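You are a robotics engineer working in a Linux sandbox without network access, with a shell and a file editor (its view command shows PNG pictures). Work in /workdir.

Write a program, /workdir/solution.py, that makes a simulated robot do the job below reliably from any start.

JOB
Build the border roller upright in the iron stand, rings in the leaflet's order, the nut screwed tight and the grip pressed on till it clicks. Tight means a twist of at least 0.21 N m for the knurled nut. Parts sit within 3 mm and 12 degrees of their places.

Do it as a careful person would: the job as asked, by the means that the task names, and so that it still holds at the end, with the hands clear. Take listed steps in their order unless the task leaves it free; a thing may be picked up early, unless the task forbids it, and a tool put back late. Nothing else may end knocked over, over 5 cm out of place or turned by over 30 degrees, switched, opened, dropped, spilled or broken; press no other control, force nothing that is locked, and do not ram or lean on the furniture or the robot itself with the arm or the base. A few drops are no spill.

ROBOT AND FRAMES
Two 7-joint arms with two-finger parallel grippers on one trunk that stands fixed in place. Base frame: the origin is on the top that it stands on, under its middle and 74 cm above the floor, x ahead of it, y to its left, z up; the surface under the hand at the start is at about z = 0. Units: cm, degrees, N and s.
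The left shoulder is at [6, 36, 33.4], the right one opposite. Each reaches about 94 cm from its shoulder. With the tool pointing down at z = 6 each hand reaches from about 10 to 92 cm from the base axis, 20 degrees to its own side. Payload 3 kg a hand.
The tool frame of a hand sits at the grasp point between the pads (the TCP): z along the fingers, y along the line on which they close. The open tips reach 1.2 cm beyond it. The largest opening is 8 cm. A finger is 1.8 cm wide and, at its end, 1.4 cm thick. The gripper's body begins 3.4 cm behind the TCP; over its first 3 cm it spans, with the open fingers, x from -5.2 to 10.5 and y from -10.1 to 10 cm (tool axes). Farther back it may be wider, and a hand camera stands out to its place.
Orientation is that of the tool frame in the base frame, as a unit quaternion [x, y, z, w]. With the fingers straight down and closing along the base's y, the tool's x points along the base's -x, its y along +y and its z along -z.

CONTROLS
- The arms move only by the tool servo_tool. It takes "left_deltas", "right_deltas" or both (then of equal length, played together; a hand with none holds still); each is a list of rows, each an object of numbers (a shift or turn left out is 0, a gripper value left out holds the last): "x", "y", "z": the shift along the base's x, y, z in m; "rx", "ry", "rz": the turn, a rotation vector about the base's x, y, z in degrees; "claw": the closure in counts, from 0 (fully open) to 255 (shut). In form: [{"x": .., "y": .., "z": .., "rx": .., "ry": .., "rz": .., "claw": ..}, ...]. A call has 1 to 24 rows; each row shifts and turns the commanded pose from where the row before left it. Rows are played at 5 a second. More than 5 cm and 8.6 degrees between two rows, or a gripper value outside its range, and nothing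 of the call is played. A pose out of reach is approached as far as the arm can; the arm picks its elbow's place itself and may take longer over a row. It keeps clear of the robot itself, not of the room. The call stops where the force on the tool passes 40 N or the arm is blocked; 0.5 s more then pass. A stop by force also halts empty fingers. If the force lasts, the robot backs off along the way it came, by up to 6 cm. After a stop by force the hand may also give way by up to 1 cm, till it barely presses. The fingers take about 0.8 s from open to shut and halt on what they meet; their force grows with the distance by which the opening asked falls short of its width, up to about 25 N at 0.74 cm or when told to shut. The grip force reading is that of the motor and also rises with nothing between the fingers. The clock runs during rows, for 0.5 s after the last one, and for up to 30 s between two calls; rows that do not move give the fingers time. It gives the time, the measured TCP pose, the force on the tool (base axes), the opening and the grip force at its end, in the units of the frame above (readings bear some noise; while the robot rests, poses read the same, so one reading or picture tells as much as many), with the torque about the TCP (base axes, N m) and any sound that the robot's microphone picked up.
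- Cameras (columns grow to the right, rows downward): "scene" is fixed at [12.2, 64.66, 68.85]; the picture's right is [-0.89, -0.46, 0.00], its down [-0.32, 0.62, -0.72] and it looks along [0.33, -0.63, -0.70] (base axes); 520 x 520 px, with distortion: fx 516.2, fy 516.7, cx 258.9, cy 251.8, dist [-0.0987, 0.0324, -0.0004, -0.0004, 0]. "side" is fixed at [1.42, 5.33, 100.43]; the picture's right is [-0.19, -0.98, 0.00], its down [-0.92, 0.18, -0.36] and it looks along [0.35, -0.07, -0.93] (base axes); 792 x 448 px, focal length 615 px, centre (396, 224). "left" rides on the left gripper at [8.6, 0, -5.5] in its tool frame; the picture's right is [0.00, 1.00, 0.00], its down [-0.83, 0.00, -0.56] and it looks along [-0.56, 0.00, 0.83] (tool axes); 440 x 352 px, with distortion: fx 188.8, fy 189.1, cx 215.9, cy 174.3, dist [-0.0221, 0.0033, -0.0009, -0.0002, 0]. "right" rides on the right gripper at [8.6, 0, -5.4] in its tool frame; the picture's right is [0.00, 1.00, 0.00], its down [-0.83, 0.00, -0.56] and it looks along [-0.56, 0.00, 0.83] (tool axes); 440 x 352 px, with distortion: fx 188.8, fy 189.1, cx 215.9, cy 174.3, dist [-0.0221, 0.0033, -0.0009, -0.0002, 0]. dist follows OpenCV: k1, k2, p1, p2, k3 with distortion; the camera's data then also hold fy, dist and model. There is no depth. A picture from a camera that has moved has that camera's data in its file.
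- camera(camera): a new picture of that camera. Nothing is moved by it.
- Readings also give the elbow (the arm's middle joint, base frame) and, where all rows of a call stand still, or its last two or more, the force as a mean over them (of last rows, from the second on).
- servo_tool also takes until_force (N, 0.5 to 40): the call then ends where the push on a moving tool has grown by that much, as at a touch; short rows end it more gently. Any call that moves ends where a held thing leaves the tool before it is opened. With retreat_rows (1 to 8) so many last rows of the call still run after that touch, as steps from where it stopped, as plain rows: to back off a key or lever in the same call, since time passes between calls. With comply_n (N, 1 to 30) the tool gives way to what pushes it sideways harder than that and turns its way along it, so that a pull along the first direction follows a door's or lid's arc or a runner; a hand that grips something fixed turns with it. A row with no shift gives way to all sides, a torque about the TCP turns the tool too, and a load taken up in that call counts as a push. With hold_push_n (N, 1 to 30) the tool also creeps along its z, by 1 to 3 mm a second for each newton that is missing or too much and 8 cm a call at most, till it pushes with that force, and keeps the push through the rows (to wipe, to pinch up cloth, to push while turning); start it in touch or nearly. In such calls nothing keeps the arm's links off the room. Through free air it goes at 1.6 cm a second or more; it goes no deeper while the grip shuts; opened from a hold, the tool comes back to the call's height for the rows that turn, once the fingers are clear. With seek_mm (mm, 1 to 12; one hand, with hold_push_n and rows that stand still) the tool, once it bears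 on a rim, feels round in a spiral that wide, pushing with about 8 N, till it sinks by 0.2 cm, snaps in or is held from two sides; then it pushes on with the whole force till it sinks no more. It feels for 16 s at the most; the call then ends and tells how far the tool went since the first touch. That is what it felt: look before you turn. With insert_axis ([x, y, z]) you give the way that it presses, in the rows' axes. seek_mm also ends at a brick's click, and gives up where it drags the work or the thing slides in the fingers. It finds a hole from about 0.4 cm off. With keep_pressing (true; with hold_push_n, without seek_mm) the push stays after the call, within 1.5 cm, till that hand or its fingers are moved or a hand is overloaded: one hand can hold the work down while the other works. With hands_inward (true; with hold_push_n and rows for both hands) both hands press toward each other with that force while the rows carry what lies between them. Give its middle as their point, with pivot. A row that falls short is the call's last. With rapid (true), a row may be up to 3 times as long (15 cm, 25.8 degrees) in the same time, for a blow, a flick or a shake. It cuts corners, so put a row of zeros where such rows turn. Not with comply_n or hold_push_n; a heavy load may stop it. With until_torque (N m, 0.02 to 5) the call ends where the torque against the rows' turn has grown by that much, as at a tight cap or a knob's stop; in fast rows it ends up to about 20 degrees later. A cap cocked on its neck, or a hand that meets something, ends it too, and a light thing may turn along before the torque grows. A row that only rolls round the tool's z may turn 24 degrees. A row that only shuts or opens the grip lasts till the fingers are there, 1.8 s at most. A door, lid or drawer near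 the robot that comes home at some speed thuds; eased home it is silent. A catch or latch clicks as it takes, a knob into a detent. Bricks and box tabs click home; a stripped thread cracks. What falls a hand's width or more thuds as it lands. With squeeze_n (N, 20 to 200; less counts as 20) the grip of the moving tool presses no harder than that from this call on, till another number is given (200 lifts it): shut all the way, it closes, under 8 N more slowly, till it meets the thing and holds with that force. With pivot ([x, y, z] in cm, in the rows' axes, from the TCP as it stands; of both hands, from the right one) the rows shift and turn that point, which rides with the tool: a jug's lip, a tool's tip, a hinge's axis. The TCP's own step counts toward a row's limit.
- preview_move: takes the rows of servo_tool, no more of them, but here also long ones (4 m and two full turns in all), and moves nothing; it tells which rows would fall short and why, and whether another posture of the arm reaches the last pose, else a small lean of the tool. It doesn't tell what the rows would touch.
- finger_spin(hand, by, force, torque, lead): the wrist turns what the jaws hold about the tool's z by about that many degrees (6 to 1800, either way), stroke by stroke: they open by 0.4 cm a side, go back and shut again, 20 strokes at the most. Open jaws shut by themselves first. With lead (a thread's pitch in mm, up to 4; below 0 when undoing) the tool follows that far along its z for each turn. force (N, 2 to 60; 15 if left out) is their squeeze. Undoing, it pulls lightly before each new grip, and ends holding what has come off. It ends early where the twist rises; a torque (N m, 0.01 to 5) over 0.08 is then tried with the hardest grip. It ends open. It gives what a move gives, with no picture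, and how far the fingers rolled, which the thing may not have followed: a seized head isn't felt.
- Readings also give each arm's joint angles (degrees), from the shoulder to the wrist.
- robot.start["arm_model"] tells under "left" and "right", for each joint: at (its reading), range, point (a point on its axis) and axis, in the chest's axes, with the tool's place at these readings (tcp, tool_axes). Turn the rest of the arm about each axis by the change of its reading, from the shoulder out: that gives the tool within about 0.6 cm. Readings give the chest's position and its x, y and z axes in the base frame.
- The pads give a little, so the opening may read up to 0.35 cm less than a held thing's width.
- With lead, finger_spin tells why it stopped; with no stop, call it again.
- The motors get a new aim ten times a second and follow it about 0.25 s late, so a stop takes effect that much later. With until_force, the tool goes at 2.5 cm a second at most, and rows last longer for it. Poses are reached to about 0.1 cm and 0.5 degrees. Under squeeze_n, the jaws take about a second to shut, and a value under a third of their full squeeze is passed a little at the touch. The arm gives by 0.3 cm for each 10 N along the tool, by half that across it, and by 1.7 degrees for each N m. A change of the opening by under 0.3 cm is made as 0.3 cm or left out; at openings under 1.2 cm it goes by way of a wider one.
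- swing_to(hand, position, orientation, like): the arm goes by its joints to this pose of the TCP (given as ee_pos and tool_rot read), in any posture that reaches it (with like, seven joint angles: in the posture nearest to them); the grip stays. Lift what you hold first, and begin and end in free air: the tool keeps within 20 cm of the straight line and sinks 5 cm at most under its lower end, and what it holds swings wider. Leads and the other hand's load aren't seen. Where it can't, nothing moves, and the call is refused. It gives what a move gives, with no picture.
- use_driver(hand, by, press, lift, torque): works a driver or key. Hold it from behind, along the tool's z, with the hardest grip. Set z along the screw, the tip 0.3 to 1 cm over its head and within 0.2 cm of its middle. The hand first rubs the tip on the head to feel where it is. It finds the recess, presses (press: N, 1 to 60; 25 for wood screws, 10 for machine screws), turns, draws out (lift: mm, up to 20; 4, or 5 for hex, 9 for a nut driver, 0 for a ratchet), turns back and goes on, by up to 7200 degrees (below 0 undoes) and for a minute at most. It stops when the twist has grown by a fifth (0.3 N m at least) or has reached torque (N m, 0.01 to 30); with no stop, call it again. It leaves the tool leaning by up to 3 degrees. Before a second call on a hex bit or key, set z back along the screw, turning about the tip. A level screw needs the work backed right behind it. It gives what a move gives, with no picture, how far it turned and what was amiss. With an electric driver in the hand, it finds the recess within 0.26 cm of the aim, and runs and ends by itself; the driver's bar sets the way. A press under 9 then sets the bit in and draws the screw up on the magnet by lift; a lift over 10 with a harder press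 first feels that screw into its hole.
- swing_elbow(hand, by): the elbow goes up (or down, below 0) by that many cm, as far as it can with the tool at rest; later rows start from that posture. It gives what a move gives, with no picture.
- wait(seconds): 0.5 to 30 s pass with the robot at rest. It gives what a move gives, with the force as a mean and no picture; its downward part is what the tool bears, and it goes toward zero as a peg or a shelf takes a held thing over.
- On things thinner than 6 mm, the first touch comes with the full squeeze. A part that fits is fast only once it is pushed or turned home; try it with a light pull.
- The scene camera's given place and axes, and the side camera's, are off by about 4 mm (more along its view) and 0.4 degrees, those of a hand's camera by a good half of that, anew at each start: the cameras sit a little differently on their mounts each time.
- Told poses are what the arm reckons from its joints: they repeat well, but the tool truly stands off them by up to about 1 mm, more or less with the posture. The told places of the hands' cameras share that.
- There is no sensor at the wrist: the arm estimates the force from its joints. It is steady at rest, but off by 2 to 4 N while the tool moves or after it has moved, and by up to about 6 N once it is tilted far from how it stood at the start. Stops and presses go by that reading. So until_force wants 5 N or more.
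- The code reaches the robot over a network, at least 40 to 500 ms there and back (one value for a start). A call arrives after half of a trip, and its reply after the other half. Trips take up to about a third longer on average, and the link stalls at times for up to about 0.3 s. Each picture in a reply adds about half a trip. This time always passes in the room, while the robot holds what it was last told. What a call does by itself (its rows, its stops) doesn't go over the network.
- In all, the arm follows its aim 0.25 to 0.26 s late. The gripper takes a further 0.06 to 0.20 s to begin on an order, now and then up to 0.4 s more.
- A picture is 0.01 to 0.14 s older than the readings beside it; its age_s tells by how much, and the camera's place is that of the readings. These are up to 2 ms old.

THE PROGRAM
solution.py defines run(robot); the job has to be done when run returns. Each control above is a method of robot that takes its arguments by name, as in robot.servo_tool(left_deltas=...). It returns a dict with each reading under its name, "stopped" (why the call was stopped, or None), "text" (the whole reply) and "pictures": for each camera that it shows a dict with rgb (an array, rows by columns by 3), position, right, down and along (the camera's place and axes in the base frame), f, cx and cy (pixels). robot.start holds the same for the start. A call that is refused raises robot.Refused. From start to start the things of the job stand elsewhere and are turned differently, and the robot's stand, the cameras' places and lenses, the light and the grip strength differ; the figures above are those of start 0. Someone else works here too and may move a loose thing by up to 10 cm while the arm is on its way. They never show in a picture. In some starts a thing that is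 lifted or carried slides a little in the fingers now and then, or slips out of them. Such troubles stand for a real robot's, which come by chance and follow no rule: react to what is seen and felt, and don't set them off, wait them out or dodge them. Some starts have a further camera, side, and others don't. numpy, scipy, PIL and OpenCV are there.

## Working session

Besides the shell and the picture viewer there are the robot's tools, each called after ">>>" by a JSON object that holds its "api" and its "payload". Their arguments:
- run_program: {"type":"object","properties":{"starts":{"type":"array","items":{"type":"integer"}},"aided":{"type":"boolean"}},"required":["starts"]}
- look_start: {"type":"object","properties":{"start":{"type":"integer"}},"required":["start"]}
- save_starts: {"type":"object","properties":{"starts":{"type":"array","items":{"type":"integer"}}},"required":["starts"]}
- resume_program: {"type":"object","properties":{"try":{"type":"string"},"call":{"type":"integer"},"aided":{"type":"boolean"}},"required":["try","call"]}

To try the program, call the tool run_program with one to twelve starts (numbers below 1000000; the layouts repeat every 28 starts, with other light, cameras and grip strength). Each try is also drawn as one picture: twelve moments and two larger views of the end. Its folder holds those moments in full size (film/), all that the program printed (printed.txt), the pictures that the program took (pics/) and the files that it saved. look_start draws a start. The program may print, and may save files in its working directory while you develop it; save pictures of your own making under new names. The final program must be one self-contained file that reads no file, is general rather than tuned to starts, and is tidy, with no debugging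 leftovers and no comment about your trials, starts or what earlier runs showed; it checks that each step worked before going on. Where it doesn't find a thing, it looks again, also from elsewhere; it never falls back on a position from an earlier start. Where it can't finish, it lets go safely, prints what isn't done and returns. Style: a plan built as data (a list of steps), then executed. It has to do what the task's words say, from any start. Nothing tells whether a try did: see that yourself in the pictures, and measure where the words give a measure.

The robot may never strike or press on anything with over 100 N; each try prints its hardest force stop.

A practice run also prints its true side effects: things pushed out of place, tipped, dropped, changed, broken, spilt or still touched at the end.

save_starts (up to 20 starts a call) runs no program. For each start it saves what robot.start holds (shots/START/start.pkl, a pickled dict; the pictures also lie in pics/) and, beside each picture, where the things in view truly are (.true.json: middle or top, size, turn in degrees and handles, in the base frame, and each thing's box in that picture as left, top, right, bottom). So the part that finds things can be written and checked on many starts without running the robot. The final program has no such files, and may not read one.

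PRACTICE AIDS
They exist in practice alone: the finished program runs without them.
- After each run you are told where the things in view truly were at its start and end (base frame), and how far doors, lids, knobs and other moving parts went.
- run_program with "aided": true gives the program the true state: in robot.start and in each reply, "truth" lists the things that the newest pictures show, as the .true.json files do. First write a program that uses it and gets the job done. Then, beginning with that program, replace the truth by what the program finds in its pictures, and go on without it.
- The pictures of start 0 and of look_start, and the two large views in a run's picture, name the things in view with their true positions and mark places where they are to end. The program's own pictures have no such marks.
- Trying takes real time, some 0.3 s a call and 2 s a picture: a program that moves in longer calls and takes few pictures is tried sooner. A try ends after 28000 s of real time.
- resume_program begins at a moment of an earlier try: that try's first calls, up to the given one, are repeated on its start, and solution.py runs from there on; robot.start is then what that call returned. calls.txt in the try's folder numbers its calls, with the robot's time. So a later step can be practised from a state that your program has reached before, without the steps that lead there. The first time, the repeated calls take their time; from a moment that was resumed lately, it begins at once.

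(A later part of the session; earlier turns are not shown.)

```bash
cd /workdir && cat src/35_find.py
```

```text
# ---------------------------------------------------------------- finding the parts

TINTS = {"red": (0.85, -0.22), "yellow": (0.22, -1.1), "green": (-0.52, -0.41), "blue": (-0.33, 0.39), "purple": (0.38, 0.48),
         "board": (0.15, -0.31), "grey": (0.0, 0.0), "pale wood": (0.1, -0.25), "dark wood": (0.33, -0.48), "brass": (0.22, -0.8)}
RING_COLOURS = ("red", "yellow", "green", "blue", "purple")
SCAN_YAWS = {"ring": range(0, 90, 22), "flange": [0], "spacer": [0], "nut": [0], "stand": range(0, 90, 4),
             "grip": range(0, 360, 10), "spindle": range(0, 360, 3)}
LEAST_SCORE = {"ring": 0.58, "flange": 0.52, "spacer": 0.52, "nut": 0.5, "stand": 0.5, "grip": 0.4, "spindle": 0.48}
GIRTH_SLACK = 0.015


def kind_of(name):
    return "ring" if name in RING_COLOURS else name


@dataclass(eq=False)
class Part:
    """name is the kind, or the colour of a ring."""
    kind: str
    name: str
    pose: Pose
    score: float = 0.0

    @property
    def shape(self):
        return SHAPES[self.kind]

    @property
    def middle(self):
        return self.pose.apply(Z * self.shape[-1].high / 2)

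    def balls(self):
        """Centres, in the part's frame, and radii of balls that roughly fill it."""
        if self.kind in DISCS:
            return np.array([(0, 0, self.shape[0].high / 2, self.shape[0].size)])
        return np.array([(0, 0, z, 1.4) for z in np.arange(1, self.shape[-1].high, 2.0)])

    def overlaps(self, other):
        mine, theirs = (part.pose.apply(part.balls()[:, :3])[:, :2] for part in (self, other))
        return np.linalg.norm(mine[:, None] - theirs, axis=2).min() < 0.7 * (self.balls()[0, 3] + other.balls()[0, 3])

    def cylinders(self):
        """Upright cylinders that cover it, as the room takes them."""
        if self.kind == "stand":
            corners = self.pose.apply(grid([-3, 3], [-3, 3], [PLATE_TOP]))
            return [(x, y, 3.3, z) for x, y, z in corners] + [(*self.pose.pos[:2], 3.3, self.pose.pos[2] + BOSS_TOP)]
        rise = self.shape[0].high / 2 + self.shape[0].size * np.sin(np.radians(self.pose.tilt)) if self.kind in DISCS else 1.4
        return [(x, y, ball[3], z + rise) for ball, (x, y, z) in zip(self.balls(), self.pose.apply(self.balls()[:, :3]))]


def resting(kind, middle, yaw, ground=BOARD_TOP):
    """The pose of a part that lies with its middle over that point."""
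    if kind not in ("spindle", "grip"):
        return upright([*middle[:2], ground], yaw)
    rot = turn(Z * yaw) @ turn(Y * 90)
    height = 1.6 if kind == "spindle" else 1.3
    return Pose(np.array([*middle[:2], ground + height]) - rot[:, 2] * SHAPES[kind][-1].high / 2, rot)


def scan(view, kind, low, high, keep, step=0.2):
    """The places between two corners where a part seen from above best matches the view: (score, middle, yaw)."""
    height = {"spindle": 2.5, "grip": 1.8}.get(kind, 1.4)
    rim = int(np.ceil(max(SHAPES[kind][-1].high / 2, 1.5 * SHAPES[kind][0].size) / step)) + 2
    xs, ys = (np.arange(a - rim * step, b + rim * step, step) for a, b in zip(low, high))
    image, shown = view.flatten(grid(xs, ys, [height]).reshape(len(xs), len(ys), 3))
    tensor, shown = edge_tensor(image), ndimage.binary_erosion(shown, iterations=2)
    ways = np.arange(0, 180, 15)
    maps = [(200 * np.where(shown, credit(edge_strength(tensor, (turn(Z * way) @ X)[1::-1])), 0.1)).astype(np.uint16) for way in ways]
    rows, columns = len(xs) - 2 * rim, len(ys) - 2 * rim
    pose = resting(kind, np.zeros(2), 0)
    points, tangents = visible_edges(SHAPES[kind], pose.inverse().apply(500 * Z), 0.0005)
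    chosen = np.flatnonzero((np.abs(pose.apply(points)[:, 2] - height) < 1.2) & (np.abs(tangents @ pose.rot[2]) < 0.5))
    chosen = chosen[::len(chosen) // 70 + 1]
    best, best_yaw = np.zeros((rows, columns), np.uint16), np.zeros((rows, columns), np.int16)
    for yaw in SCAN_YAWS[kind]:
        pose = resting(kind, np.zeros(2), yaw)
        cells = (pose.apply(points[chosen])[:, :2] / step).round().astype(int) + rim
        bins = np.round((heading(pose.rot @ tangents[chosen].T) + 90) / 15).astype(int) % len(ways)
        total = np.zeros_like(best)
        for (i, j), way in zip(cells, bins):
            total += maps[way][i:i + rows, j:j + columns]
        best_yaw[total > best] = yaw
        best = np.maximum(best, total)
    peaks = np.argwhere((best == cv2.dilate(best, np.ones((13, 13), np.uint8))) & (best > 0.3 * 200 * len(chosen)))
    found = [(best[i, j] / 200 / len(chosen), np.array([xs[i + rim], ys[j + rim]]), best_yaw[i, j]) for i, j in peaks]
    return sorted(found, key=lambda entry: -entry[0])[:keep]


def tint(colours, white=np.ones(3)):
    """Logarithms of red over green and of blue over green."""
    logs = np.log((np.asarray(colours, float) + 8) / white)
    return logs[..., ::2] - logs[..., 1:2]


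def patches(kind):
    """Where a part's own colours show: points in its frame, the tints that they may have, and the tolerance."""
    def along(low, high):
        return np.outer(np.linspace(low, high, 12), Z)

    def face(radius):
        return turn(np.outer(np.arange(0, 360, 30), Z)) @ (radius * X) + SHAPES[kind][0].high * Z

    if kind == "spindle":
        return [(along(9, 17), ["grey"], 0.3), (along(0.5, 6.5), ["dark wood"], 0.22)]
    if kind == "grip":
        return [(along(2.7, 5.1), ["dark wood"], 0.22), (grid([-0.55, 0.55], [-0.55, 0.55], [0.4, 0.9, 1.4]), ["brass"], 0.5)]
    return [{"stand": (face(4.5), ["grey"], 0.25), "ring": (face(1.6), RING_COLOURS, 0.5), "flange": (face(1.55), ["grey"], 0.22),
             "spacer": (face(1.35), ["pale wood"], 0.25), "nut": (face(1.0), ["brass"], 0.5)}[kind]]


def colour_match(kind, pose, view):
    """How like the part's colours those at the pose are, 0 to 1, and the part's name; None if too little shows."""
    likeness, name = 1.0, kind
    for points, tints, slack in patches(kind):
        colours = view.colours(pose.apply(points))
        if len(colours) < 7:
            return None
        colour = np.median(colours, axis=0)
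        miss, nearest = min((np.linalg.norm(tint(colour, view.white) - TINTS[name]), name) for name in tints)
        glaring = np.median(colour) > 235 and kind != "ring"
        likeness *= max(0.9 * glaring, 1 / (1 + (miss / slack) ** 4))
        name = nearest if kind == "ring" else kind
    return likeness, name


def judge(kind, pose, views):
    """The part at that pose, scored by its edges and its colours in the two best views."""
    matches = [(view, colour_match(kind, pose, view)) for view in views]
    entries = sorted(((agreement(SHAPES[kind], [pose], [view])[0] * match[0], match[1]) for view, match in matches if match))[-2:]
    return Part(kind, entries[-1][1], pose, np.mean([score for score, _ in entries])) if entries else Part(kind, kind, pose)


def pivoted_fit(shape, guess, height, views, shift, twist, axes=np.eye(3), reach=4.0, shifts=None, twists=None):
    """A fit that turns the shape about the point at that height on its axis, after a search if one is given."""
    shape, pose = [solid.raised(-height) for solid in shape], guess.backed(-height)
    if shifts is not None:
        pose = best_of(shape, pose, views, shifts @ axes.T, (np.zeros((1, 3)) if twists is None else twists) @ axes.T)
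    return fit(shape, pose, views, shift, twist, axes, reach, girth=GIRTH_SLACK).backed(height)


def fit_lying(kind, guess, views, slack=0.5):
    """The pose of a loose part, from a rough guess."""
    shape = SHAPES[kind]
    if kind == "stand":
        return fit(shape, guess, views, (slack, slack, 0.05), (0, 0, 5))
    if kind not in DISCS:
        axes = np.array([unit(np.cross(guess.axis, Z)), unit(guess.axis * [1, 1, 0]), Z]).T
        return pivoted_fit(shape, guess, shape[-1].high / 2, views, (slack, slack, 0.2), (2, 3 * (kind == "spindle"), 6), axes)
    pose = fit(shape, guess, views, (slack, slack, 0.2), (6, 6, 0), reach=4, girth=GIRTH_SLACK)
    if kind == "ring":
        pose = best_of(shape, pose, views, twists=np.outer(span(42, 6), pose.axis))
        pose = fit(shape, pose, views, 0.1, (3, 3, 6), reach=2, girth=GIRTH_SLACK)
    return pose


def detect(views, wanted, low, high, ground, known=()):
    """The best-matching parts between two corners, no more of each name than wanted, apart from the known ones.

    ground gives the height of the surface at a point, or None where no part can lie."""
    candidates = []
    for kind in sorted({kind_of(name) for name in wanted}):
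        count = sum(kind_of(name) == kind for name in wanted)
        spots = [(*spot, view) for view in views for spot in scan(view, kind, low, high, count + 9)]
        guesses = [(judge(kind, resting(kind, middle, yaw, ground(middle)), [view]), view)
                   for _, middle, yaw, view in spots if ground(middle) is not None]
        tried = []
        for guess, view in sorted(guesses, key=lambda entry: -entry[0].score):
            if len(tried) < count + 6 and all(np.linalg.norm(guess.middle - other) > 1.5 for other in tried):
                tried.append(guess.middle)
                pose = fit_lying(kind, guess.pose, [view])
                scores = [judge(kind, pose, [other]).score for other in views]
                good = [other for other, score in zip(views, scores) if score >= 0.6 * max(scores)]
                candidates.append(judge(kind, fit_lying(kind, pose, good, 0.2), views))
    found, missing = [], list(wanted)
    for part in sorted(candidates, key=lambda part: LEAST_SCORE[part.kind] - part.score):
        if part.name in missing and part.score > LEAST_SCORE[part.kind] and not any(part.overlaps(other) for other in [*known, *found]):
            missing.remove(part.name)
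            found.append(part)
    return found


def find_board(views, near):
    """The board, which lies under the given point with its length across the robot's front."""
    shape, pose = SHAPES["board"], upright([*near[:2], BOARD_TOP])
    pose = best_of(shape, pose, views, np.outer(span(12, 0.25), X), np.outer(span(5, 0.5), Z))
    pose = best_of(shape, pose, views, np.outer(span(30, 0.25), pose.rot[:, 1]))
    return fit(shape, pose, views, (0.5, 0.5, 0), (0, 0, 1))


def find_leaflet(views, board):
    """The sheet that leans behind the board, with x to the reader's right and y up the page."""
    rot = board.rot @ turn(-90 * Z) @ turn(X * (90 - LEAFLET_LEAN))
    foot = board.apply([BOARD_DEPTH / 2 + 4, 0, LEAFLET_LEDGE - BOARD_TOP])
    shape, guess = SHAPES["leaflet"], Pose(foot + rot[:, 1] * LEAFLET_HEIGHT / 2, rot)
    pose = best_of(shape, guess, views, grid(span(4, 0.3), span(16, 0.3), [0]), np.outer(span(3, 1), Z))
    return fit(shape, pose, views, (0.5, 0.5, 0.2), (0.5, 0.5, 2))


def read_order(view, sheet):
    """The rings' colours in the order of the leaflet's steps 4 to 8, and how far the next best reading lags behind."""
    costs = []
    for step in range(3, 8):
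        corner = np.array([-10.05 + 10.05 * (step % 4), 11.75 - 8.75 * (step // 4), 0])
        tints = []
        for offset in ([-1.05, -0.9, 0], [-5.05, -5.45, 0]):
            paper = view.colours(sheet.apply(corner + offset + grid(span(2, 0.2), span(1.2, 0.2), [0])))
            ring = view.colours(sheet.apply(corner + offset + grid(span(0.9, 0.1), span(0.6, 0.1), [0])))
            if len(ring) < 200:
                return None, 0.0
            shades = tint(ring, np.median(paper[paper.sum(axis=1) >= np.percentile(paper.sum(axis=1), 60)], axis=0) + 8)
            tints.append(shades[np.argsort(np.linalg.norm(shades, axis=1))[-len(ring) // 4:]].mean(axis=0))
        costs.append([1 - unit(np.mean(tints, axis=0)) @ unit(TINTS[colour]) for colour in RING_COLOURS])
    readings = sorted((np.array(costs)[range(5), order].sum(), order) for order in permutations(range(5)))
    return [RING_COLOURS[i] for i in readings[0][1]], readings[1][0] - 2 * readings[0][0]


def fit_held(kind, expected, view):
    """Where a part sits in the hand, and the fit's score. It may have slid or swung between the pads."""
    shape, tool, swing = SHAPES[kind][:3 if kind == "grip" else None], view.tool, 3 if kind in DISCS else 1.5
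    guess, height = tool @ expected, float(expected.inverse().pos[2].clip(0, SHAPES[kind][-1].high))
    search = {"shifts": grid(span(1.2, 0.15), [0], span(0.9, 0.15)), "twists": np.outer(span(24, 2 * swing), Y)}
    poses = [pivoted_fit(shape, guess, height, [view], (0.15, 0.04, 0.12), (0.7, swing, 0.7), tool.rot, **extra) for extra in ({}, search)]
    scores = [agreement(shape, [pose], [view])[0] for pose in poses]
    pose = poses[int(scores[1] > scores[0] + 0.03)]
    if kind == "ring":
        turned = best_of(shape, pose, [view], twists=np.outer(span(42, 3), pose.axis))
        gain = np.diff(agreement(shape, [pose], [view]).tolist() + agreement(shape, [turned], [view]).tolist())
        pose = turned if gain > 0.02 else pose
    return tool.inverse() @ pose, max(scores)


def tower_shape(layers):
    """The spindle from its collar up, with the parts on it, which are given as (name, height over its foot)."""
    threaded = [replace(solid, bore=0.0).raised(height) for name, height in layers for solid in SHAPES[kind_of(name)]]
    return [*SHAPES["spindle"][2:], *threaded]


def fit_tower(layers, guess, views, slack=0.15):
    """The standing spindle's pose, taken mostly from its upper end, and the fit's score."""
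    shape = tower_shape(layers)
    shifts = grid(span(slack * 2, 0.1), span(slack * 2, 0.1), [0])
    pose = pivoted_fit(shape, guess, SPINDLE_LENGTH - 1, views, (slack, slack, 0.04), (0.3, 0.3, 1), reach=3, shifts=shifts)
    return pose, agreement(shape, [pose], views)[0]


def height_on_spindle(name, spindle, lowest, view):
    """How high over the spindle's foot a threaded part sits, and the match's score."""
    kind = kind_of(name)
    shape = [replace(solid, bore=0.0) for solid in SHAPES[kind]]
    found = []
    for height in np.arange(lowest - 0.6, SPINDLE_LENGTH + 0.3, 0.3):
        match = colour_match(kind, spindle.backed(-height), view)
        if match and match[1] == name and match[0] > 0.3:
            pose = fit(shape, spindle.backed(-height), [view], (0.06, 0.06, 0.2), (1, 1, 0), reach=2.5)
            found.append((agreement(shape, [pose], [view])[0] * match[0], pose.pos[2] - spindle.pos[2]))
    return max(found, default=(0.0, lowest))[::-1]
```

```bash
cd /workdir && sed -n 1,350p src/40_job.py
```

```text
# ---------------------------------------------------------------- what is known

PARTS = ("spindle", *RING_COLOURS, *["flange"] * 2, *["spacer"] * 4, "nut", "grip")
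WIDTHS = {"spindle": 1.2, "ring": 4.55, "flange": 4.3, "spacer": 3.5, "nut": 2.9, "grip": 2.5}
OPENINGS = {"spindle": 4.0, "ring": 6.2, "flange": 6.0, "spacer": 5.2, "nut": 4.6, "grip": 4.4}
SURVEY_SPOTS = (((45, 34), (45, 10), (26, 16)), ((22, 44), (50, 44), (50, 20), (46, 0), (16, 4)))
NUT_SEAT, GRIP_SEAT, THREAD_PITCH = 18.4, 19.5, 1.25
SEATED = 0.35
PROBES = ((0, 0), (0.17, 0), (-0.17, 0), (0.34, 0), (-0.34, 0), (0, 0.16), (0, -0.16))


@dataclass
class Hold:
    hand: str
    part: Part
    in_hand: Pose


class Job:
    """What is known of the workplace and the parts, and the looking that keeps it true."""

    def __init__(self, robot):
        self.body = Body(robot)
        self.body.room.things = self.obstacles
        self.mounts = {hand: Pose(np.zeros(3)) for hand in HANDS}
        self.whites = {hand: np.ones(3) for hand in HANDS}
        self.overview = []
        self.board = self.stand = self.order = self.hold = self.tower = None
        self.unbuilt, self.loose, self.rests, self.layers = list(PARTS), [], [], []
        self.hand, self.failed_grasps = "left", []
        self.clicked = False

    # ---- the room

    def ground(self, points, margin=0.0):
        """The height of the table, the board or the stand's plate under the points."""
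        def over(pose, half):
            return (np.abs((np.asarray(points)[..., :2] - pose.pos[:2]) @ pose.rot[:2, :2]) < np.add(half, margin)).all(axis=-1)
        return BOARD_TOP * over(self.board, (BOARD_DEPTH / 2, BOARD_LENGTH / 2)) + PLATE_TOP * over(self.stand.pose, PLATE_HALF)

    def ground_for_parts(self, point):
        """The ground's height, or None on the leaflet, the stand's boss and other people's side of the table."""
        across, _, front = self.body.room.leaflet.inverse().apply([*point, 1.0])
        if (abs(point[1] - self.board.pos[1]) > BOARD_LENGTH / 2 + 8 or (abs(across) < LEAFLET_WIDTH / 2 and front < 0)
                or np.linalg.norm(point - self.stand.pose.pos[:2]) < 3.5):
            return None
        return float(self.ground(point))

    def stack_top(self, layers=None):
        """The height over the spindle's foot at which the next part comes to rest."""
        return COLLAR_TOP + sum(SHAPES[kind_of(name)][-1].high for name, _ in (self.layers if layers is None else layers))

    def tower_cylinders(self, layers):
        x, y, foot = self.stand.pose.apply(PLATE_TOP * Z)
        tops = {1.5: COLLAR_TOP, 0.9: SPINDLE_LENGTH}
        for name, height in layers:
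            tops[2.3 if kind_of(name) in DISCS[:3] else 1.5] = height + SHAPES[kind_of(name)][-1].high
        return [(x, y, radius, foot + top) for radius, top in tops.items()]

    def obstacles(self, without=None):
        things = self.rests + [cylinder for part in self.loose if part is not without for cylinder in part.cylinders()]
        things += self.stand.cylinders() if self.loose or self.tower else [(30, 0, 100, 4.5)]
        return things + (self.tower_cylinders(self.layers) if self.tower else [])

    # ---- looking

    def look(self, hand, pose=None):
        if pose is not None:
            self.body.travel(hand, pose)
        picture = self.body.call("camera", camera=hand)["pictures"][hand]
        return View(picture, self.mounts[hand], self.body.pose(hand), self.body.opening(hand), self.whites[hand])

    def looks(self, hand, poses):
        """Views from those of the poses that the hand can get to."""
        self.body.park(OTHER[hand])
        return [self.look(hand, pose) for pose in poses if self.body.rate(hand, [[pose]], self.body.opening(hand))[0] > 1.5]

    def look_over(self, attempt):
        """Pairs of hands and views from above; each attempt looks from other places."""
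        views = []
        for hand in (self.hand, OTHER[self.hand]):
            self.body.set_opening(hand, 8.0)
            spots = SURVEY_SPOTS[attempt % 2]
            strays = self.body.random.uniform(-1, 1, (len(spots), 3)) * [3, 3, 25] * (attempt > 0)
            poses = [viewing(np.array([x + dx, y * SIDE[hand] + dy, 0]), 37, yaw, CAMERA_PITCH)
                     for (x, y), (dx, dy, yaw) in zip(spots, strays)]
            views += [(hand, view) for view in self.looks(hand, poses)]
            self.hand = hand
        return views

    def find_parts(self, needed=()):
        """Finds the stand and the parts that still lie about, looking from further places while one is missing."""
        found = []
        for attempt in range(4):
            views, self.overview = [view for _, view in self.overview or self.look_over(attempt)], []
            if attempt == 0:
                self.refit_stand(views)
            for view in views if self.tower else ():
                for x, y, radius, top in self.tower_cylinders(self.layers):
                    view.cover(np.vstack([circle(radius) + [x, y, z] for z in (7.0, top)]))
            missing = list((Counter(self.unbuilt) - Counter(part.name for part in found)).elements())
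            found += detect(views, missing, (0, -62), (68, 58), self.ground_for_parts, found)
            names = [part.name for part in found]
            if len(found) == len(self.unbuilt) or (attempt and all(name in names for name in needed)):
                break
        self.loose = [self.laid_flat(part) for part in found]

    def refit_stand(self, views):
        """Follows the stand, should it have been moved. Tells whether it was seen."""
        known = self.stand.pose
        here = judge("stand", fit_lying("stand", known, views), views)
        if here.score < LEAST_SCORE["stand"] + 0.1:
            nearby = detect(views, ["stand"], known.pos[:2] - 14, known.pos[:2] + 14, lambda _: BOARD_TOP)
            here = max([here] + nearby, key=lambda part: part.score)
        if here.score > 0.4 and (np.linalg.norm(here.pose.pos - known.pos) > 0.4 or abs(wrap(here.pose.yaw - known.yaw, 90)) > 2):
            self.set_stand(here.pose)
        return here.score > 0.4

    def set_stand(self, pose):
        self.stand = Part("stand", "stand", upright([*pose.pos[:2], BOARD_TOP], pose.yaw))
        if self.tower:
            self.tower = self.stand.pose.shifted(PLATE_TOP * Z)

    def laid_flat(self, part):
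        """A part that lies nearly flat on even ground does lie flat on it."""
        ground = float(self.ground(part.middle))
        if part.kind in DISCS and part.pose.tilt < 5 and abs(part.pose.pos[2] - ground) < 0.35:
            part.pose = Pose(np.array([*part.middle[:2], ground]), align(part.pose.axis, Z) @ part.pose.rot)
        if part.kind == "grip":
            end, barrel, dome = self.ground(part.pose.apply(np.outer([0, 3.2, 5], Z)))
            level = resting("grip", part.middle, heading(part.pose.axis), barrel)
            if barrel >= max(end, dome) and abs(part.pose.tilt - 90) < 7 and np.linalg.norm(level.pos - part.pose.pos) < 0.7:
                part.pose = level
        return part

    def refit_loose(self, part, views):
        seen = judge(part.kind, fit_lying(part.kind, part.pose, views), views[-1:])
        if seen.name != part.name or seen.score < LEAST_SCORE[part.kind] - 0.05:
            raise Failed(f"the {title(part.name)} is no longer where it was seen")
        part.pose = self.laid_flat(seen).pose

    def refit_held(self, view, least_slip=0.0):
        """Measures how the held part sits in the fingers now, and masks it in the view."""
        hold = self.hold
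        if not self.still_held():
            raise Failed(f"the {title(hold.part.name)} has slipped out of the fingers")
        in_hand, _ = fit_held(hold.part.kind, hold.in_hand, view)
        if np.linalg.norm(in_hand.pos - hold.in_hand.pos) + angle_between(in_hand.axis, hold.in_hand.axis) / 30 > least_slip:
            hold.in_hand = in_hand
            self.take(hold)
        for solid in hold.part.shape:
            radius = max(solid.size, solid.size_at(solid.high)) * (1.42 if solid.square else 1) + 0.15
            view.cover((view.tool @ hold.in_hand).apply(np.vstack([circle(radius) + z * Z for z in (solid.low - 0.1, solid.high + 0.1)])))

    def refit_tower(self, *views):
        """Measures where the stud's tip stands, as these views' camera sees it."""
        for slack in (0.15, 0.8):
            pose, score = fit_tower(self.layers, self.tower, views, slack)
            if score > 0.45:
                self.tower = upright([*pose.apply(SPINDLE_LENGTH * Z)[:2], self.tower.pos[2]], self.tower.yaw)
                return
        raise Failed("the spindle is not seen where it stood")

    def side_view(self, hand, height):
        """A look at the tower, from the given height over its foot up to the stud."""
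        target = self.tower.apply(Z * (height + 0.35 * max(SPINDLE_LENGTH - height, 2)))
        self.body.set_opening(hand, 8.0)
        poses = [viewing(target, 18 + 0.35 * (SPINDLE_LENGTH - height), yaw, -25) for yaw in range(-120, 121, 20)]
        return self.look(hand, poses[self.easiest(hand, [[pose] for pose in poses])])

    # ---- holding

    def easiest(self, hand, sequences, **surroundings):
        """Which sequence of poses has room enough and asks for the least turning."""
        rooms = self.body.rate(hand, sequences, self.body.opening(hand), **surroundings)
        if rooms.max() < 0.3:
            raise Failed(f"the {hand} hand finds no room to work")
        here, natural = self.body.pose(hand).rot, tool_rotation(-35 * SIDE[hand])
        turning = [sum(np.linalg.norm(turn_vector(poses[0].rot @ rot.T)) for rot in (here, natural, natural)) for poses in sequences]
        return int(np.argmax(rooms.clip(None, 4) - np.array(turning) / 150 - 9 * (rooms < 0.3)))

    def take(self, hold):
        balls = hold.part.balls()
        self.hold, self.body.load[hold.hand] = hold, np.c_[hold.in_hand.apply(balls[:, :3]), balls[:, 3]]

    def still_held(self):
        return abs(self.body.opening(self.hold.hand) - WIDTHS[self.hold.part.kind]) < 0.6

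    def held_pose(self):
        return self.body.pose(self.hold.hand) @ self.hold.in_hand

    def tool_for(self, pose):
        """The tool pose that gives the held part that pose."""
        return pose @ self.hold.in_hand.inverse()

    def release(self):
        hold, self.hold = self.hold, None
        self.body.load[hold.hand] = np.zeros((0, 4))
        self.body.set_opening(hold.hand, OPENINGS[hold.part.kind])


def title(name):
    return name + " ring" if name in RING_COLOURS else name


def circle(radius):
    return turn(np.outer(np.arange(0, 360, 30), Z)) @ (radius * X)


# ---------------------------------------------------------------- picking up and laying down

TIP_GAP = 0.15
ROD_GRASP = {"spindle": 9.0, "grip": 3.7}

# The ways to take a part, as (yaw, pitch, how far short of its middle), with their costs.
# The costly ones only serve to bring it out of a tight place.
DISC_LEANS = {(0, 0): 0.0, (18, 0): 0.5, (-18, 0): 0.6, (35, 0): 0.9, (-30, 0.3): 2.0, (50, 0.4): 2.0, (-32, 0.8): 2.8, (52, 0.8): 2.6}
GRASPS = {"spindle": {(180, 0, 0): 0.0, (180, -12, 0): 0.5},
          "grip": {(0, 15, 0): 0.0, (0, 0, 0): 0.4, (0, 30, 0): 0.5,
                   **{(yaw, pitch, 0): 2.0 for yaw, pitch in ((0, 45), (0, -20), (180, -25), (180, 0), (180, 20), (180, 40))}},
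          **{kind: {(yaw, *lean): cost for yaw in range(-180, 180, 15) for lean, cost in DISC_LEANS.items()} for kind in DISCS}}
MAKESHIFT = 2.0


def grasp_pose(job, part, yaw, pitch, short):
    """The tool pose that takes the part, and how far it had to be raised to keep the fingertips off the ground."""
    if part.kind in DISCS:
        reach = FINGER_REACH * np.cos(np.radians(pitch)) + FINGER_HALF * abs(np.sin(np.radians(pitch)))
        pose = Pose(part.pose.apply((reach + TIP_GAP) * Z), align(Z, part.pose.axis) @ tool_rotation(yaw, pitch))
        pose = pose.shifted(-short * unit(pose.axis * [1, 1, 0]))
    else:
        pose = Pose(part.pose.apply(ROD_GRASP[part.kind] * Z) + TIP_GAP * Z, tool_rotation(heading(part.pose.axis) + yaw, pitch))
    across = np.outer([-1, 1], [WIDTHS[part.kind] / 2, OPENINGS[part.kind] / 2 + 1.4]).ravel()
    tips = pose.apply(grid([-FINGER_HALF, FINGER_HALF], across, [FINGER_REACH]))
    lift = max(0.0, (job.ground(tips, 0.2) + TIP_GAP - tips[:, 2]).max())
    return pose.shifted(lift * Z), lift


def best_grasp(job, part, things, hands=HANDS):
    """(merit, room, hand, way) of the best way to take the part. Ways like those that have just failed count less."""
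    ways, options = GRASPS[part.kind], []
    poses, lifts = zip(*(grasp_pose(job, part, *way) for way in ways))
    for hand in sorted(hands, key=lambda hand: -SIDE[hand] * part.middle[1]):
        rooms = job.body.rate(hand, [[pose.backed(9), pose.backed(4), pose] for pose in poses], OPENINGS[part.kind], things=things)
        far = np.linalg.norm(part.middle - job.body.arms[hand].shoulder)
        for (way, cost), pose, lift, room in zip(ways.items(), poses, lifts, rooms):
            awkward = abs(wrap(heading(pose.rot[:, 1]) - 90 + 30 * SIDE[hand])) / 300 + far / 80
            failures = sum(used == hand and np.linalg.norm(tried.pos - pose.pos) < 0.5 and np.linalg.norm(tried.rot - pose.rot) < 0.6
                           for used, tried in job.failed_grasps)
            merit = min(room, 2.5) + 2 * min(room - 1, 0) - cost - awkward - 8 * lift * (part.kind in DISCS) - 2 * failures
            options.append((merit, room, hand, way))
        if max(options)[0] > 1.5:
            break
    return max(options)


def pick_up(job, part, hands=HANDS):
    """Takes the part and lifts it. Gives the cost of the way that it is held."""
    body = job.body
    _, room, hand, way = best_grasp(job, part, job.obstacles(part), hands)
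    if room < -0.5:
        raise Failed(f"there is no room to take the {title(part.name)}")
    job.hand = hand
    job.failed_grasps.append((hand, grasp_pose(job, part, *way)[0]))
    body.set_opening(hand, OPENINGS[part.kind])
    views = [job.look(hand, grasp_pose(job, part, *way)[0].backed(9))]
    job.refit_loose(part, views)
    body.line(hand, grasp_pose(job, part, *way)[0].backed(4))
    job.refit_loose(part, views + [job.look(hand)])
    grasp, _ = grasp_pose(job, part, *way)
    body.settle(hand, grasp.backed(4.0), 0.1)
    if body.feel(hand, grasp, 0.4, 7.0) > 0.35:
        body.line(hand, grasp.backed(6))
        raise Failed(f"something is in the way of the fingers at the {title(part.name)}")
    in_hand = body.pose(hand).inverse() @ part.pose
    body.set_opening(hand, 0.0)
    job.take(Hold(hand, part, in_hand.shifted(-Y * in_hand.apply(Z * ROD_GRASP.get(part.kind, 0.5))[1])))
    if not job.still_held():
        job.release()
        body.line(hand, grasp.backed(6))
        raise Failed(f"the fingers missed the {title(part.name)}")
    job.loose.remove(part)
    job.failed_grasps.pop()
    body.line(hand, grasp.shifted(1.5 * Z), grasp.backed(6).shifted(1.5 * Z), step=1.5)
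    return GRASPS[part.kind][way]


def fetch(job, name, hands=HANDS):
    """Takes up a part of that name, the easiest to get at; from a tight place, by way of a free spot."""
    if name not in [part.name for part in job.loose]:
        job.find_parts([name])
    parts = [part for part in job.loose if part.name == name]
    if not parts:
        raise Failed(f"the {title(name)} is nowhere to be seen")
    part = max(parts, key=lambda part: best_grasp(job, part, job.obstacles(part))[0]) if parts[1:] else parts[0]
    if pick_up(job, part, hands) >= MAKESHIFT:
        lay_down(job)
        pick_up(job, part, hands)


def lay_down(job):
    """Sets the held part on a free spot of the board, well away from the stand."""
    body, hand, part = job.body, job.hold.hand, job.hold.part
    spots = job.board.apply(grid(np.arange(-11, 7, 2.0), span(38, 2), [0]))
    things = [(*thing[:3], 9) for thing in job.obstacles()] + [(*job.stand.pose.pos[:2], 11, 9)]
    options = []
    for yaw in range(0, 360, 45):
        rot = turn(Z * yaw) @ (np.eye(3) if part.kind in DISCS else part.pose.rot)
        origin = np.zeros(3) if part.kind in DISCS else 1.3 * Z - rot[:, 2] * ROD_GRASP[part.kind]
        balls = part.balls()
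        gaps = (Room.distance_to(things, spots[:, None] + origin + balls[:, :3] @ rot.T) - balls[:, 3]).min(axis=1)
        merit = gaps.clip(None, 6) - np.linalg.norm(spots - body.pose(hand).pos, axis=1) / 25
        options += [Pose(spots[i] + origin, rot) for i in np.argsort(-merit)[:3]]
    goal = options[job.easiest(hand, [[job.tool_for(pose).shifted(5 * Z), job.tool_for(pose)] for pose in options])]
    job.refit_held(job.look(hand, job.tool_for(goal).shifted(5 * Z)))
    body.feel(hand, job.tool_for(goal).shifted(-0.1 * Z))
    part.pose = job.held_pose()
    job.release()
    body.line(hand, body.pose(hand).backed(6))
    job.loose.append(job.laid_flat(part))


# ---------------------------------------------------------------- the steps

def clear_the_view(job):
    body = job.body
    for hand in HANDS:
        body.line(hand, body.pose(hand).shifted(Z * max(37 - body.pose(hand).pos[2], 0)))
    for hand in HANDS:
        body.park(hand)


def find_workplace(job):
    """Finds the stand, the board and the leaflet, and takes each camera's colour cast from the board."""
    for attempt in range(3):
        job.overview += job.look_over(attempt)
        views = [view for _, view in job.overview]
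        for stand in detect(views, ["stand"], (15, -35), (60, 35), lambda _: BOARD_TOP):
            board = find_board(views, stand.pose.pos)
            sheet = find_leaflet(views, board)
            if min(agreement(SHAPES["board"], [board], views), agreement(SHAPES["leaflet"], [sheet], views)) < 0.35:
                continue
            job.board, job.body.room.board, job.body.room.leaflet = board, board.pos[:2], sheet
            job.set_stand(stand.pose)
            job.body.room.ground = job.ground
            wood = board.apply(grid(span(BOARD_DEPTH / 2 - 2, 2), span(BOARD_LENGTH / 2 - 2, 2), [0]))
            for hand in HANDS:
                colour = np.median(np.vstack([view.colours(wood) for owner, view in job.overview if owner == hand]), axis=0)
```

```bash
cd /workdir && sed -n 351,700p src/40_job.py
```

```text
                job.whites[hand] = (colour + 8) / np.exp(np.insert(TINTS["board"], 1, 0))
            return
    raise Failed("the stand, the board or the leaflet is not to be seen")


def calibrate_cameras(job):
    """Learns how each camera really sits on its hand, from several views of the stand."""
    for hand in (job.hand, OTHER[job.hand]):
        target = job.stand.pose.apply(BOSS_TOP * Z)
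        angles = ((-60, 0, 16), (0, -10, 15), (60, 0, 16), (20, 45, 15), (-20, 20, 24))
        views = job.looks(hand, [viewing(target, distance, yaw - 40 * SIDE[hand], pitch) for yaw, pitch, distance in angles])
        pose = fit(SHAPES["stand"], job.stand.pose, views, (0.5, 0.5, 0.05), (0.05, 0.05, 3), reach=7, mount_slack=(0.25, 0.3))
        if len(views) < 3 or min(agreement(SHAPES["stand"], [pose], [view])[0] for view in views) < 0.3:
            raise Failed("the stand is not where it was seen")
        job.hand, job.mounts[hand] = hand, views[0].told.inverse() @ views[0].camera
        job.set_stand(pose)
    for hand, view in job.overview:
        view.camera, view.white = view.told @ job.mounts[hand], job.whites[hand]


def read_leaflet(job):
    sheet = job.body.room.leaflet
    for hand, aside, distance in ((job.hand, 7, 28), (OTHER[job.hand], 7, 28), (job.hand, 0, 31), (OTHER[job.hand], -3, 25)):
        for view in job.looks(hand, [viewing(sheet.pos + [8, aside * SIDE[hand], 9], distance, 0, -25)]):
            seen = pivoted_fit(SHAPES["leaflet"], sheet, 0, [view], 0.3, 1, sheet.rot, shifts=grid(span(2, 0.2), span(2, 0.2), [0]))
            order, margin = read_order(view, seen)
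            if margin > 0.3:
                job.order = order
                print("The leaflet's order of rings:", ", ".join(order))
                return
    raise Failed("the rings' order can't be read")


def find_all_parts(job):
    job.find_parts(PARTS)
    for spindle in [part for part in job.loose if part.kind == "spindle"]:
        job.rests = [(*spindle.pose.apply(along * Z)[:2], 2.2, 1.7) for along in (1.5, 14.8)]


def make_room(job):
    """Moves the parts that the finished stack would hem in."""
    tower = job.tower_cylinders([("flange", NUT_SEAT - 0.8)])
    for part in [part for part in job.loose if part.kind != "spindle" and np.linalg.norm(part.middle - job.stand.pose.pos) < 20]:
        later, now = (best_grasp(job, part, job.obstacles(part) + more)[0] for more in (tower, []))
        if later < min(-0.5, now - 1):
            pick_up(job, part)
            lay_down(job)


def socket_ways(job, in_hand):
    """For each side of the stand: where the tool stands off to look, and where it has the spindle's foot in the socket."""
    square = heading(in_hand.inverse().rot[:, 1])
    seated = [upright(job.stand.pose.apply(PLATE_TOP * Z), job.stand.pose.yaw + quarter - square) @ in_hand.inverse()
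              for quarter in range(0, 360, 90)]
    return [[pose.shifted(6 * Z - 7 * pose.axis + aside * pose.rot[:, 1]), pose, pose.backed(7)] for pose in seated for aside in (-9, 9)]


def erect_spindle(job):
    if job.tower:
        return
    body = job.body
    around = {"things": [thing for thing in job.obstacles() if thing[3] < BOSS_TOP], "load": np.zeros((0, 4))}
    nominal = Pose(-ROD_GRASP["spindle"] * X, turn(90 * Y))
    able = [hand for hand in HANDS if body.rate(hand, socket_ways(job, nominal), OPENINGS["spindle"], **around).max() > 0.3]
    fetch(job, "spindle", able or HANDS)
    hand = job.hold.hand
    side = job.easiest(hand, socket_ways(job, job.hold.in_hand), **around)

    def over_socket(height):
        return socket_ways(job, job.hold.in_hand)[side][1].shifted(Z * (height - PLATE_TOP))

    def foot():
        return job.held_pose().pos[2] - job.stand.pose.pos[2]

    for _ in range(3):
        view = job.look(hand, socket_ways(job, job.hold.in_hand)[side][0])
        job.refit_held(view)
        if not job.refit_stand([view]):
            raise Failed("the stand is not where it was seen")
        body.line(hand, over_socket(BOSS_TOP + 2.5))
        job.refit_held(job.look(hand), 0.1)
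        body.settle(hand, over_socket(BOSS_TOP + 0.7), 0.04)
        body.feel(hand, over_socket(PLATE_TOP - 0.2), 0.2)
        if foot() > PLATE_TOP + 0.3:
            body.press_down(hand, 8, 3, seek_mm=4)
        if foot() < PLATE_TOP + 0.3 and job.still_held():
            break
        body.line(hand, body.pose(hand).shifted(Z * (BOSS_TOP + 2 - foot())), step=1.0)
    else:
        raise Failed("the spindle doesn't go into the stand")
    job.tower = upright([*job.held_pose().pos[:2], BOARD_TOP + PLATE_TOP], job.stand.pose.yaw)
    job.unbuilt.remove("spindle")
    job.release()
    body.line(hand, body.pose(hand).backed(7))


def check_spindle(job):
    job.refit_tower(job.side_view(job.hand, COLLAR_TOP))


def facing_stud(job, pose, angle=26.0):
    """The pose, shifted so that the hand's camera sees the stud's tip past whatever the fingers hold."""
    return Pose(job.tower.apply(SPINDLE_LENGTH * Z) - pose.rot @ (CAMERA_PLACE + 13.5 * turn(-Y * angle) @ Z), pose.rot)


def put_on_stud(job, depth):
    """Lines the held part up with the stud and lowers it, to that height over the spindle's foot if it goes so far.

    If it lands on the stud's tip, the hole is probed for, mostly along the line of sight, where a picture tells least."""
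    body, hand, kind = job.body, job.hold.hand, job.hold.part.kind
    angle = 20.0 if kind == "grip" else 26.0

    def on_axis(yaw, height):
        return job.tool_for(upright(job.tower.apply(height * Z), job.tower.yaw + yaw))

    def height():
        return job.held_pose().pos[2] - job.tower.pos[2]

    yaws = list(range(0, 360, 90 if kind == "ring" else 20))
    things = [thing for thing in job.obstacles() if thing[3] < BOSS_TOP + 1] + job.tower_cylinders(job.layers)[2:] * (kind == "grip")
    for _ in range(2):
        yaw = yaws[job.easiest(hand, [[facing_stud(job, on_axis(yaw, 0), angle), on_axis(yaw, SPINDLE_LENGTH + 2), on_axis(yaw, depth)]
                                      for yaw in yaws], things=things, load=np.zeros((0, 4)))]
        facing = facing_stud(job, on_axis(yaw, 0), angle)
        across = unit(facing.rot[:, 1] * [1, 1, 0])
        views = job.looks(hand, [facing.shifted(aside * across) for aside in (-6, 6) if kind == "grip"]) + [job.look(hand, facing)]
        for view in views:
            job.refit_held(view)
        job.refit_tower(*views)
        body.line(hand, body.pose(hand).shifted(Z * max(SPINDLE_LENGTH + 1.5 - height(), 0)), on_axis(yaw, SPINDLE_LENGTH + 1.5), step=2.0)
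        for deeper, aside in PROBES:
            job.refit_held(job.look(hand), 0.15)
            offset = deeper * np.cross(across, Z) + aside * across
            body.settle(hand, on_axis(yaw, SPINDLE_LENGTH + 0.5).shifted(offset), 0.04)
            body.feel(hand, on_axis(yaw, depth).shifted(offset), 0.2)
            if not job.still_held() or height() < SPINDLE_LENGTH - 0.6:
                return
            body.line(hand, body.pose(hand).shifted(0.7 * Z))
        body.line(hand, body.pose(hand).shifted(2 * Z))
    raise Failed(f"the {title(job.hold.part.name)} doesn't go onto the stud")


def leave_on_spindle(job):
    """Lets go of the threaded part and takes the fingers away."""
    body, hand, name = job.body, job.hold.hand, job.hold.part.name
    job.layers.append((name, job.held_pose().pos[2] - job.tower.pos[2]))
    job.unbuilt.remove(name)
    job.release()
    pose = body.pose(hand)
    body.line(hand, pose.backed(6) if name == "grip" else pose.shifted(Z * (job.tower.pos[2] + SPINDLE_LENGTH + 3.5 - pose.pos[2])))


def measure_top_part(job):
    """Measures and notes the height of the part that went on last; gives how far it is above its seat."""
    name, seat = job.layers[-1][0], job.stack_top(job.layers[:-1])
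    for job.hand in (job.hand, OTHER[job.hand]):
        height, score = height_on_spindle(name, job.tower, seat, job.side_view(job.hand, seat))
        if score > 0.4:
            job.layers[-1] = name, seat if height < seat + SEATED else height
            return height - seat
    job.unbuilt.append(name)
    job.find_parts([name])
    if [part.name for part in job.loose].count(name) == job.unbuilt.count(name):
        job.layers.pop()
    else:
        job.unbuilt.remove(name)
    raise Failed(f"the {title(name)} is not to be seen on the spindle")


def thread(job, place):
    """Puts the part for that place in the stack on the spindle, and sees that it slides down to its seat."""
    name = stack_order(job)[place]
    if len(job.layers) == place:
        fetch(job, name)
        put_on_stud(job, max(job.stack_top() + 0.15, SHAFT_END - 0.2 if kind_of(name) == "ring" else 16.6))
        leave_on_spindle(job)
    for _ in range(3):
        if measure_top_part(job) < (1.6 if name == "nut" else SEATED):
            return
        if name != "nut":
            reseat(job)
    raise Failed(f"the {title(name)} doesn't slide down the spindle")


def stack_order(job):
    return ["flange", *[name for colour in job.order for name in (colour, "spacer")][:-1], "flange", "nut", "grip"]


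def reach_down_axis(job, height, opening):
    """Brings the fingers straight down over the stud till the tool is at that height over the spindle's foot."""
    body, hand = job.body, job.hand
    body.set_opening(hand, opening)
    rots = [tool_rotation(yaw) for yaw in range(-90, 91, 15)]
    top = max(SPINDLE_LENGTH, job.layers[-1][1] + SHAPES[kind_of(job.layers[-1][0])][-1].high)
    rot = rots[job.easiest(hand, [[Pose(job.tower.apply((top + 4) * Z), rot)] for rot in rots])]
    job.refit_tower(job.look(hand, facing_stud(job, Pose(Z, rot)).shifted((top - SPINDLE_LENGTH) * Z)))
    body.line(hand, Pose(job.tower.apply((top + 2.2) * Z), rot))
    body.settle(hand, Pose(job.tower.apply((top + 2.0) * Z), rot), 0.04)
    return body.feel(hand, Pose(job.tower.apply(height * Z), rot))


def reseat(job):
    """Lifts a disc that is caught at the top of the shaft, and threads it again."""
    body, hand, (name, height) = job.body, job.hand, job.layers[-1]
    kind = kind_of(name)
    reach_down_axis(job, max(height + FINGER_REACH + TIP_GAP, SPINDLE_LENGTH - PALM_DEPTH + 0.3), OPENINGS[kind])
    pose = job.tower.backed(-height)
    body.set_opening(hand, 0.0)
    job.take(Hold(hand, Part(kind, name, pose), body.pose(hand).inverse() @ pose))
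    job.unbuilt.append(job.layers.pop()[0])
    if job.still_held():
        body.feel(hand, body.pose(hand).shifted(Z * (SPINDLE_LENGTH + 1.5 - height)))
        put_on_stud(job, max(job.stack_top() + 0.15, SHAFT_END - 0.2))
    leave_on_spindle(job)


def tighten_nut(job):
    """Spins the nut down till the twist rises past the 0.21 N m asked for, drives it on with the hardest grip, and tries it again."""
    body, hand, stops = job.body, job.hand, 0
    height = FINGER_REACH + 0.25

    def spin(by, torque, force):
        pose = body.pose(hand)
        body.settle(hand, Pose(job.tower.apply(Z * max(pose.pos[2] - job.tower.pos[2], NUT_SEAT + height)), align(pose.axis, -Z) @ pose.rot), 0.1)
        return body.call("finger_spin", hand=hand, by=by, force=force, torque=torque, lead=THREAD_PITCH)["stopped"]

    reach_down_axis(job, job.layers[-1][1] + height, OPENINGS["nut"])
    if abs(body.set_opening(hand, 0.0) - WIDTHS["nut"]) < 0.4:
        for _ in range(8):
            stops += bool(spin(720, 0.26, 25))
            if stops == 2:
                break
            if stops:
                spin(420, 0.5, 60)
    body.set_opening(hand, OPENINGS["nut"])
    body.line(hand, body.pose(hand).shifted(5 * Z))
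    if measure_top_part(job) > SEATED or stops < 2:
        raise Failed("the nut is not tight on the flange")


def mount_grip(job):
    body = job.body
    if job.layers[-1][0] != "grip":
        fetch(job, "grip")
        body.sounds.clear()
        put_on_stud(job, GRIP_SEAT - 0.3)
        press_till_click(job, (9, 13, 17))
        leave_on_spindle(job)
    if measure_top_part(job) > 1.0:
        raise Failed("the grip is not on the stud")


def press_till_click(job, forces):
    for force in (*forces, None):
        job.clicked = any(word in sound for sound in job.body.sounds for word in ("snap", "click"))
        if job.clicked or force is None:
            return
        job.body.press_down(job.hand, force)


def press_grip_home(job):
    """Presses on the grip's top with shut fingers, unless it has clicked already."""
    if not job.clicked:
        reach_down_axis(job, GRIP_SEAT + GRIP_LENGTH + FINGER_REACH - 0.3, 0.0)
        press_till_click(job, (12, 18, 24, 30, 30))
        job.body.line(job.hand, job.body.pose(job.hand).shifted(4 * Z))
    if not job.clicked:
        raise Failed("the grip did not click")


def withdraw(job):
    for hand in (job.hand, OTHER[job.hand]):
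        job.body.park(hand)


# ---------------------------------------------------------------- the plan

@dataclass(frozen=True)
class Step:
    """action(job, *arguments) does the step and checks it, or raises Failed."""
    aim: str
    action: object
    arguments: tuple = ()
    attempts: int = 5


def build_plan():
    discs = ["the lower flange"] + [f"{kind} {number}" for number in range(1, 6) for kind in ("ring", "spacer")][:-1] + ["the upper flange"]
    return [Step("clear the view", clear_the_view),
            Step("find the stand, the board and the leaflet", find_workplace, attempts=2),
            Step("calibrate the hands' cameras", calibrate_cameras),
            Step("read the leaflet", read_leaflet, attempts=2),
            Step("find the parts", find_all_parts),
            Step("make room round the stand", make_room),
            Step("set the spindle in the stand", erect_spindle),
            Step("see that the spindle stands", check_spindle),
            *[Step(f"thread {disc}", thread, (place,)) for place, disc in enumerate(discs)],
            Step("set the nut on the stud", thread, (len(discs),)),
            Step("screw the nut tight", tighten_nut, attempts=3),
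            Step("set the grip on the stud", mount_grip),
            Step("press the grip on till it clicks", press_grip_home, attempts=2),
            Step("take the hands clear", withdraw)]


def empty_hands(job):
    if job.hold and job.still_held():
        lay_down(job)
    if job.hold:
        job.release()


def carry_out(job, step):
    """Tries the step; before each further attempt the hands are emptied and everything is looked for anew."""
    for attempt in range(step.attempts):
        try:
            if attempt:
                empty_hands(job)
                job.overview = []
                if job.stand:
                    job.find_parts()
            step.action(job, *step.arguments)
            return True
        except Failed as failure:
            print(f"Trying to {step.aim}: {failure}.")
    return False


def run(robot):
    job, plan = Job(robot), build_plan()
    for number, step in enumerate(plan):
        if not carry_out(job, step):
            for action in (empty_hands, withdraw):
                with suppress(Failed):
                    action(job)
            print("Not done:", "; ".join(step.aim for step in plan[number:]))
            return
    print("The border roller is built.")
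```

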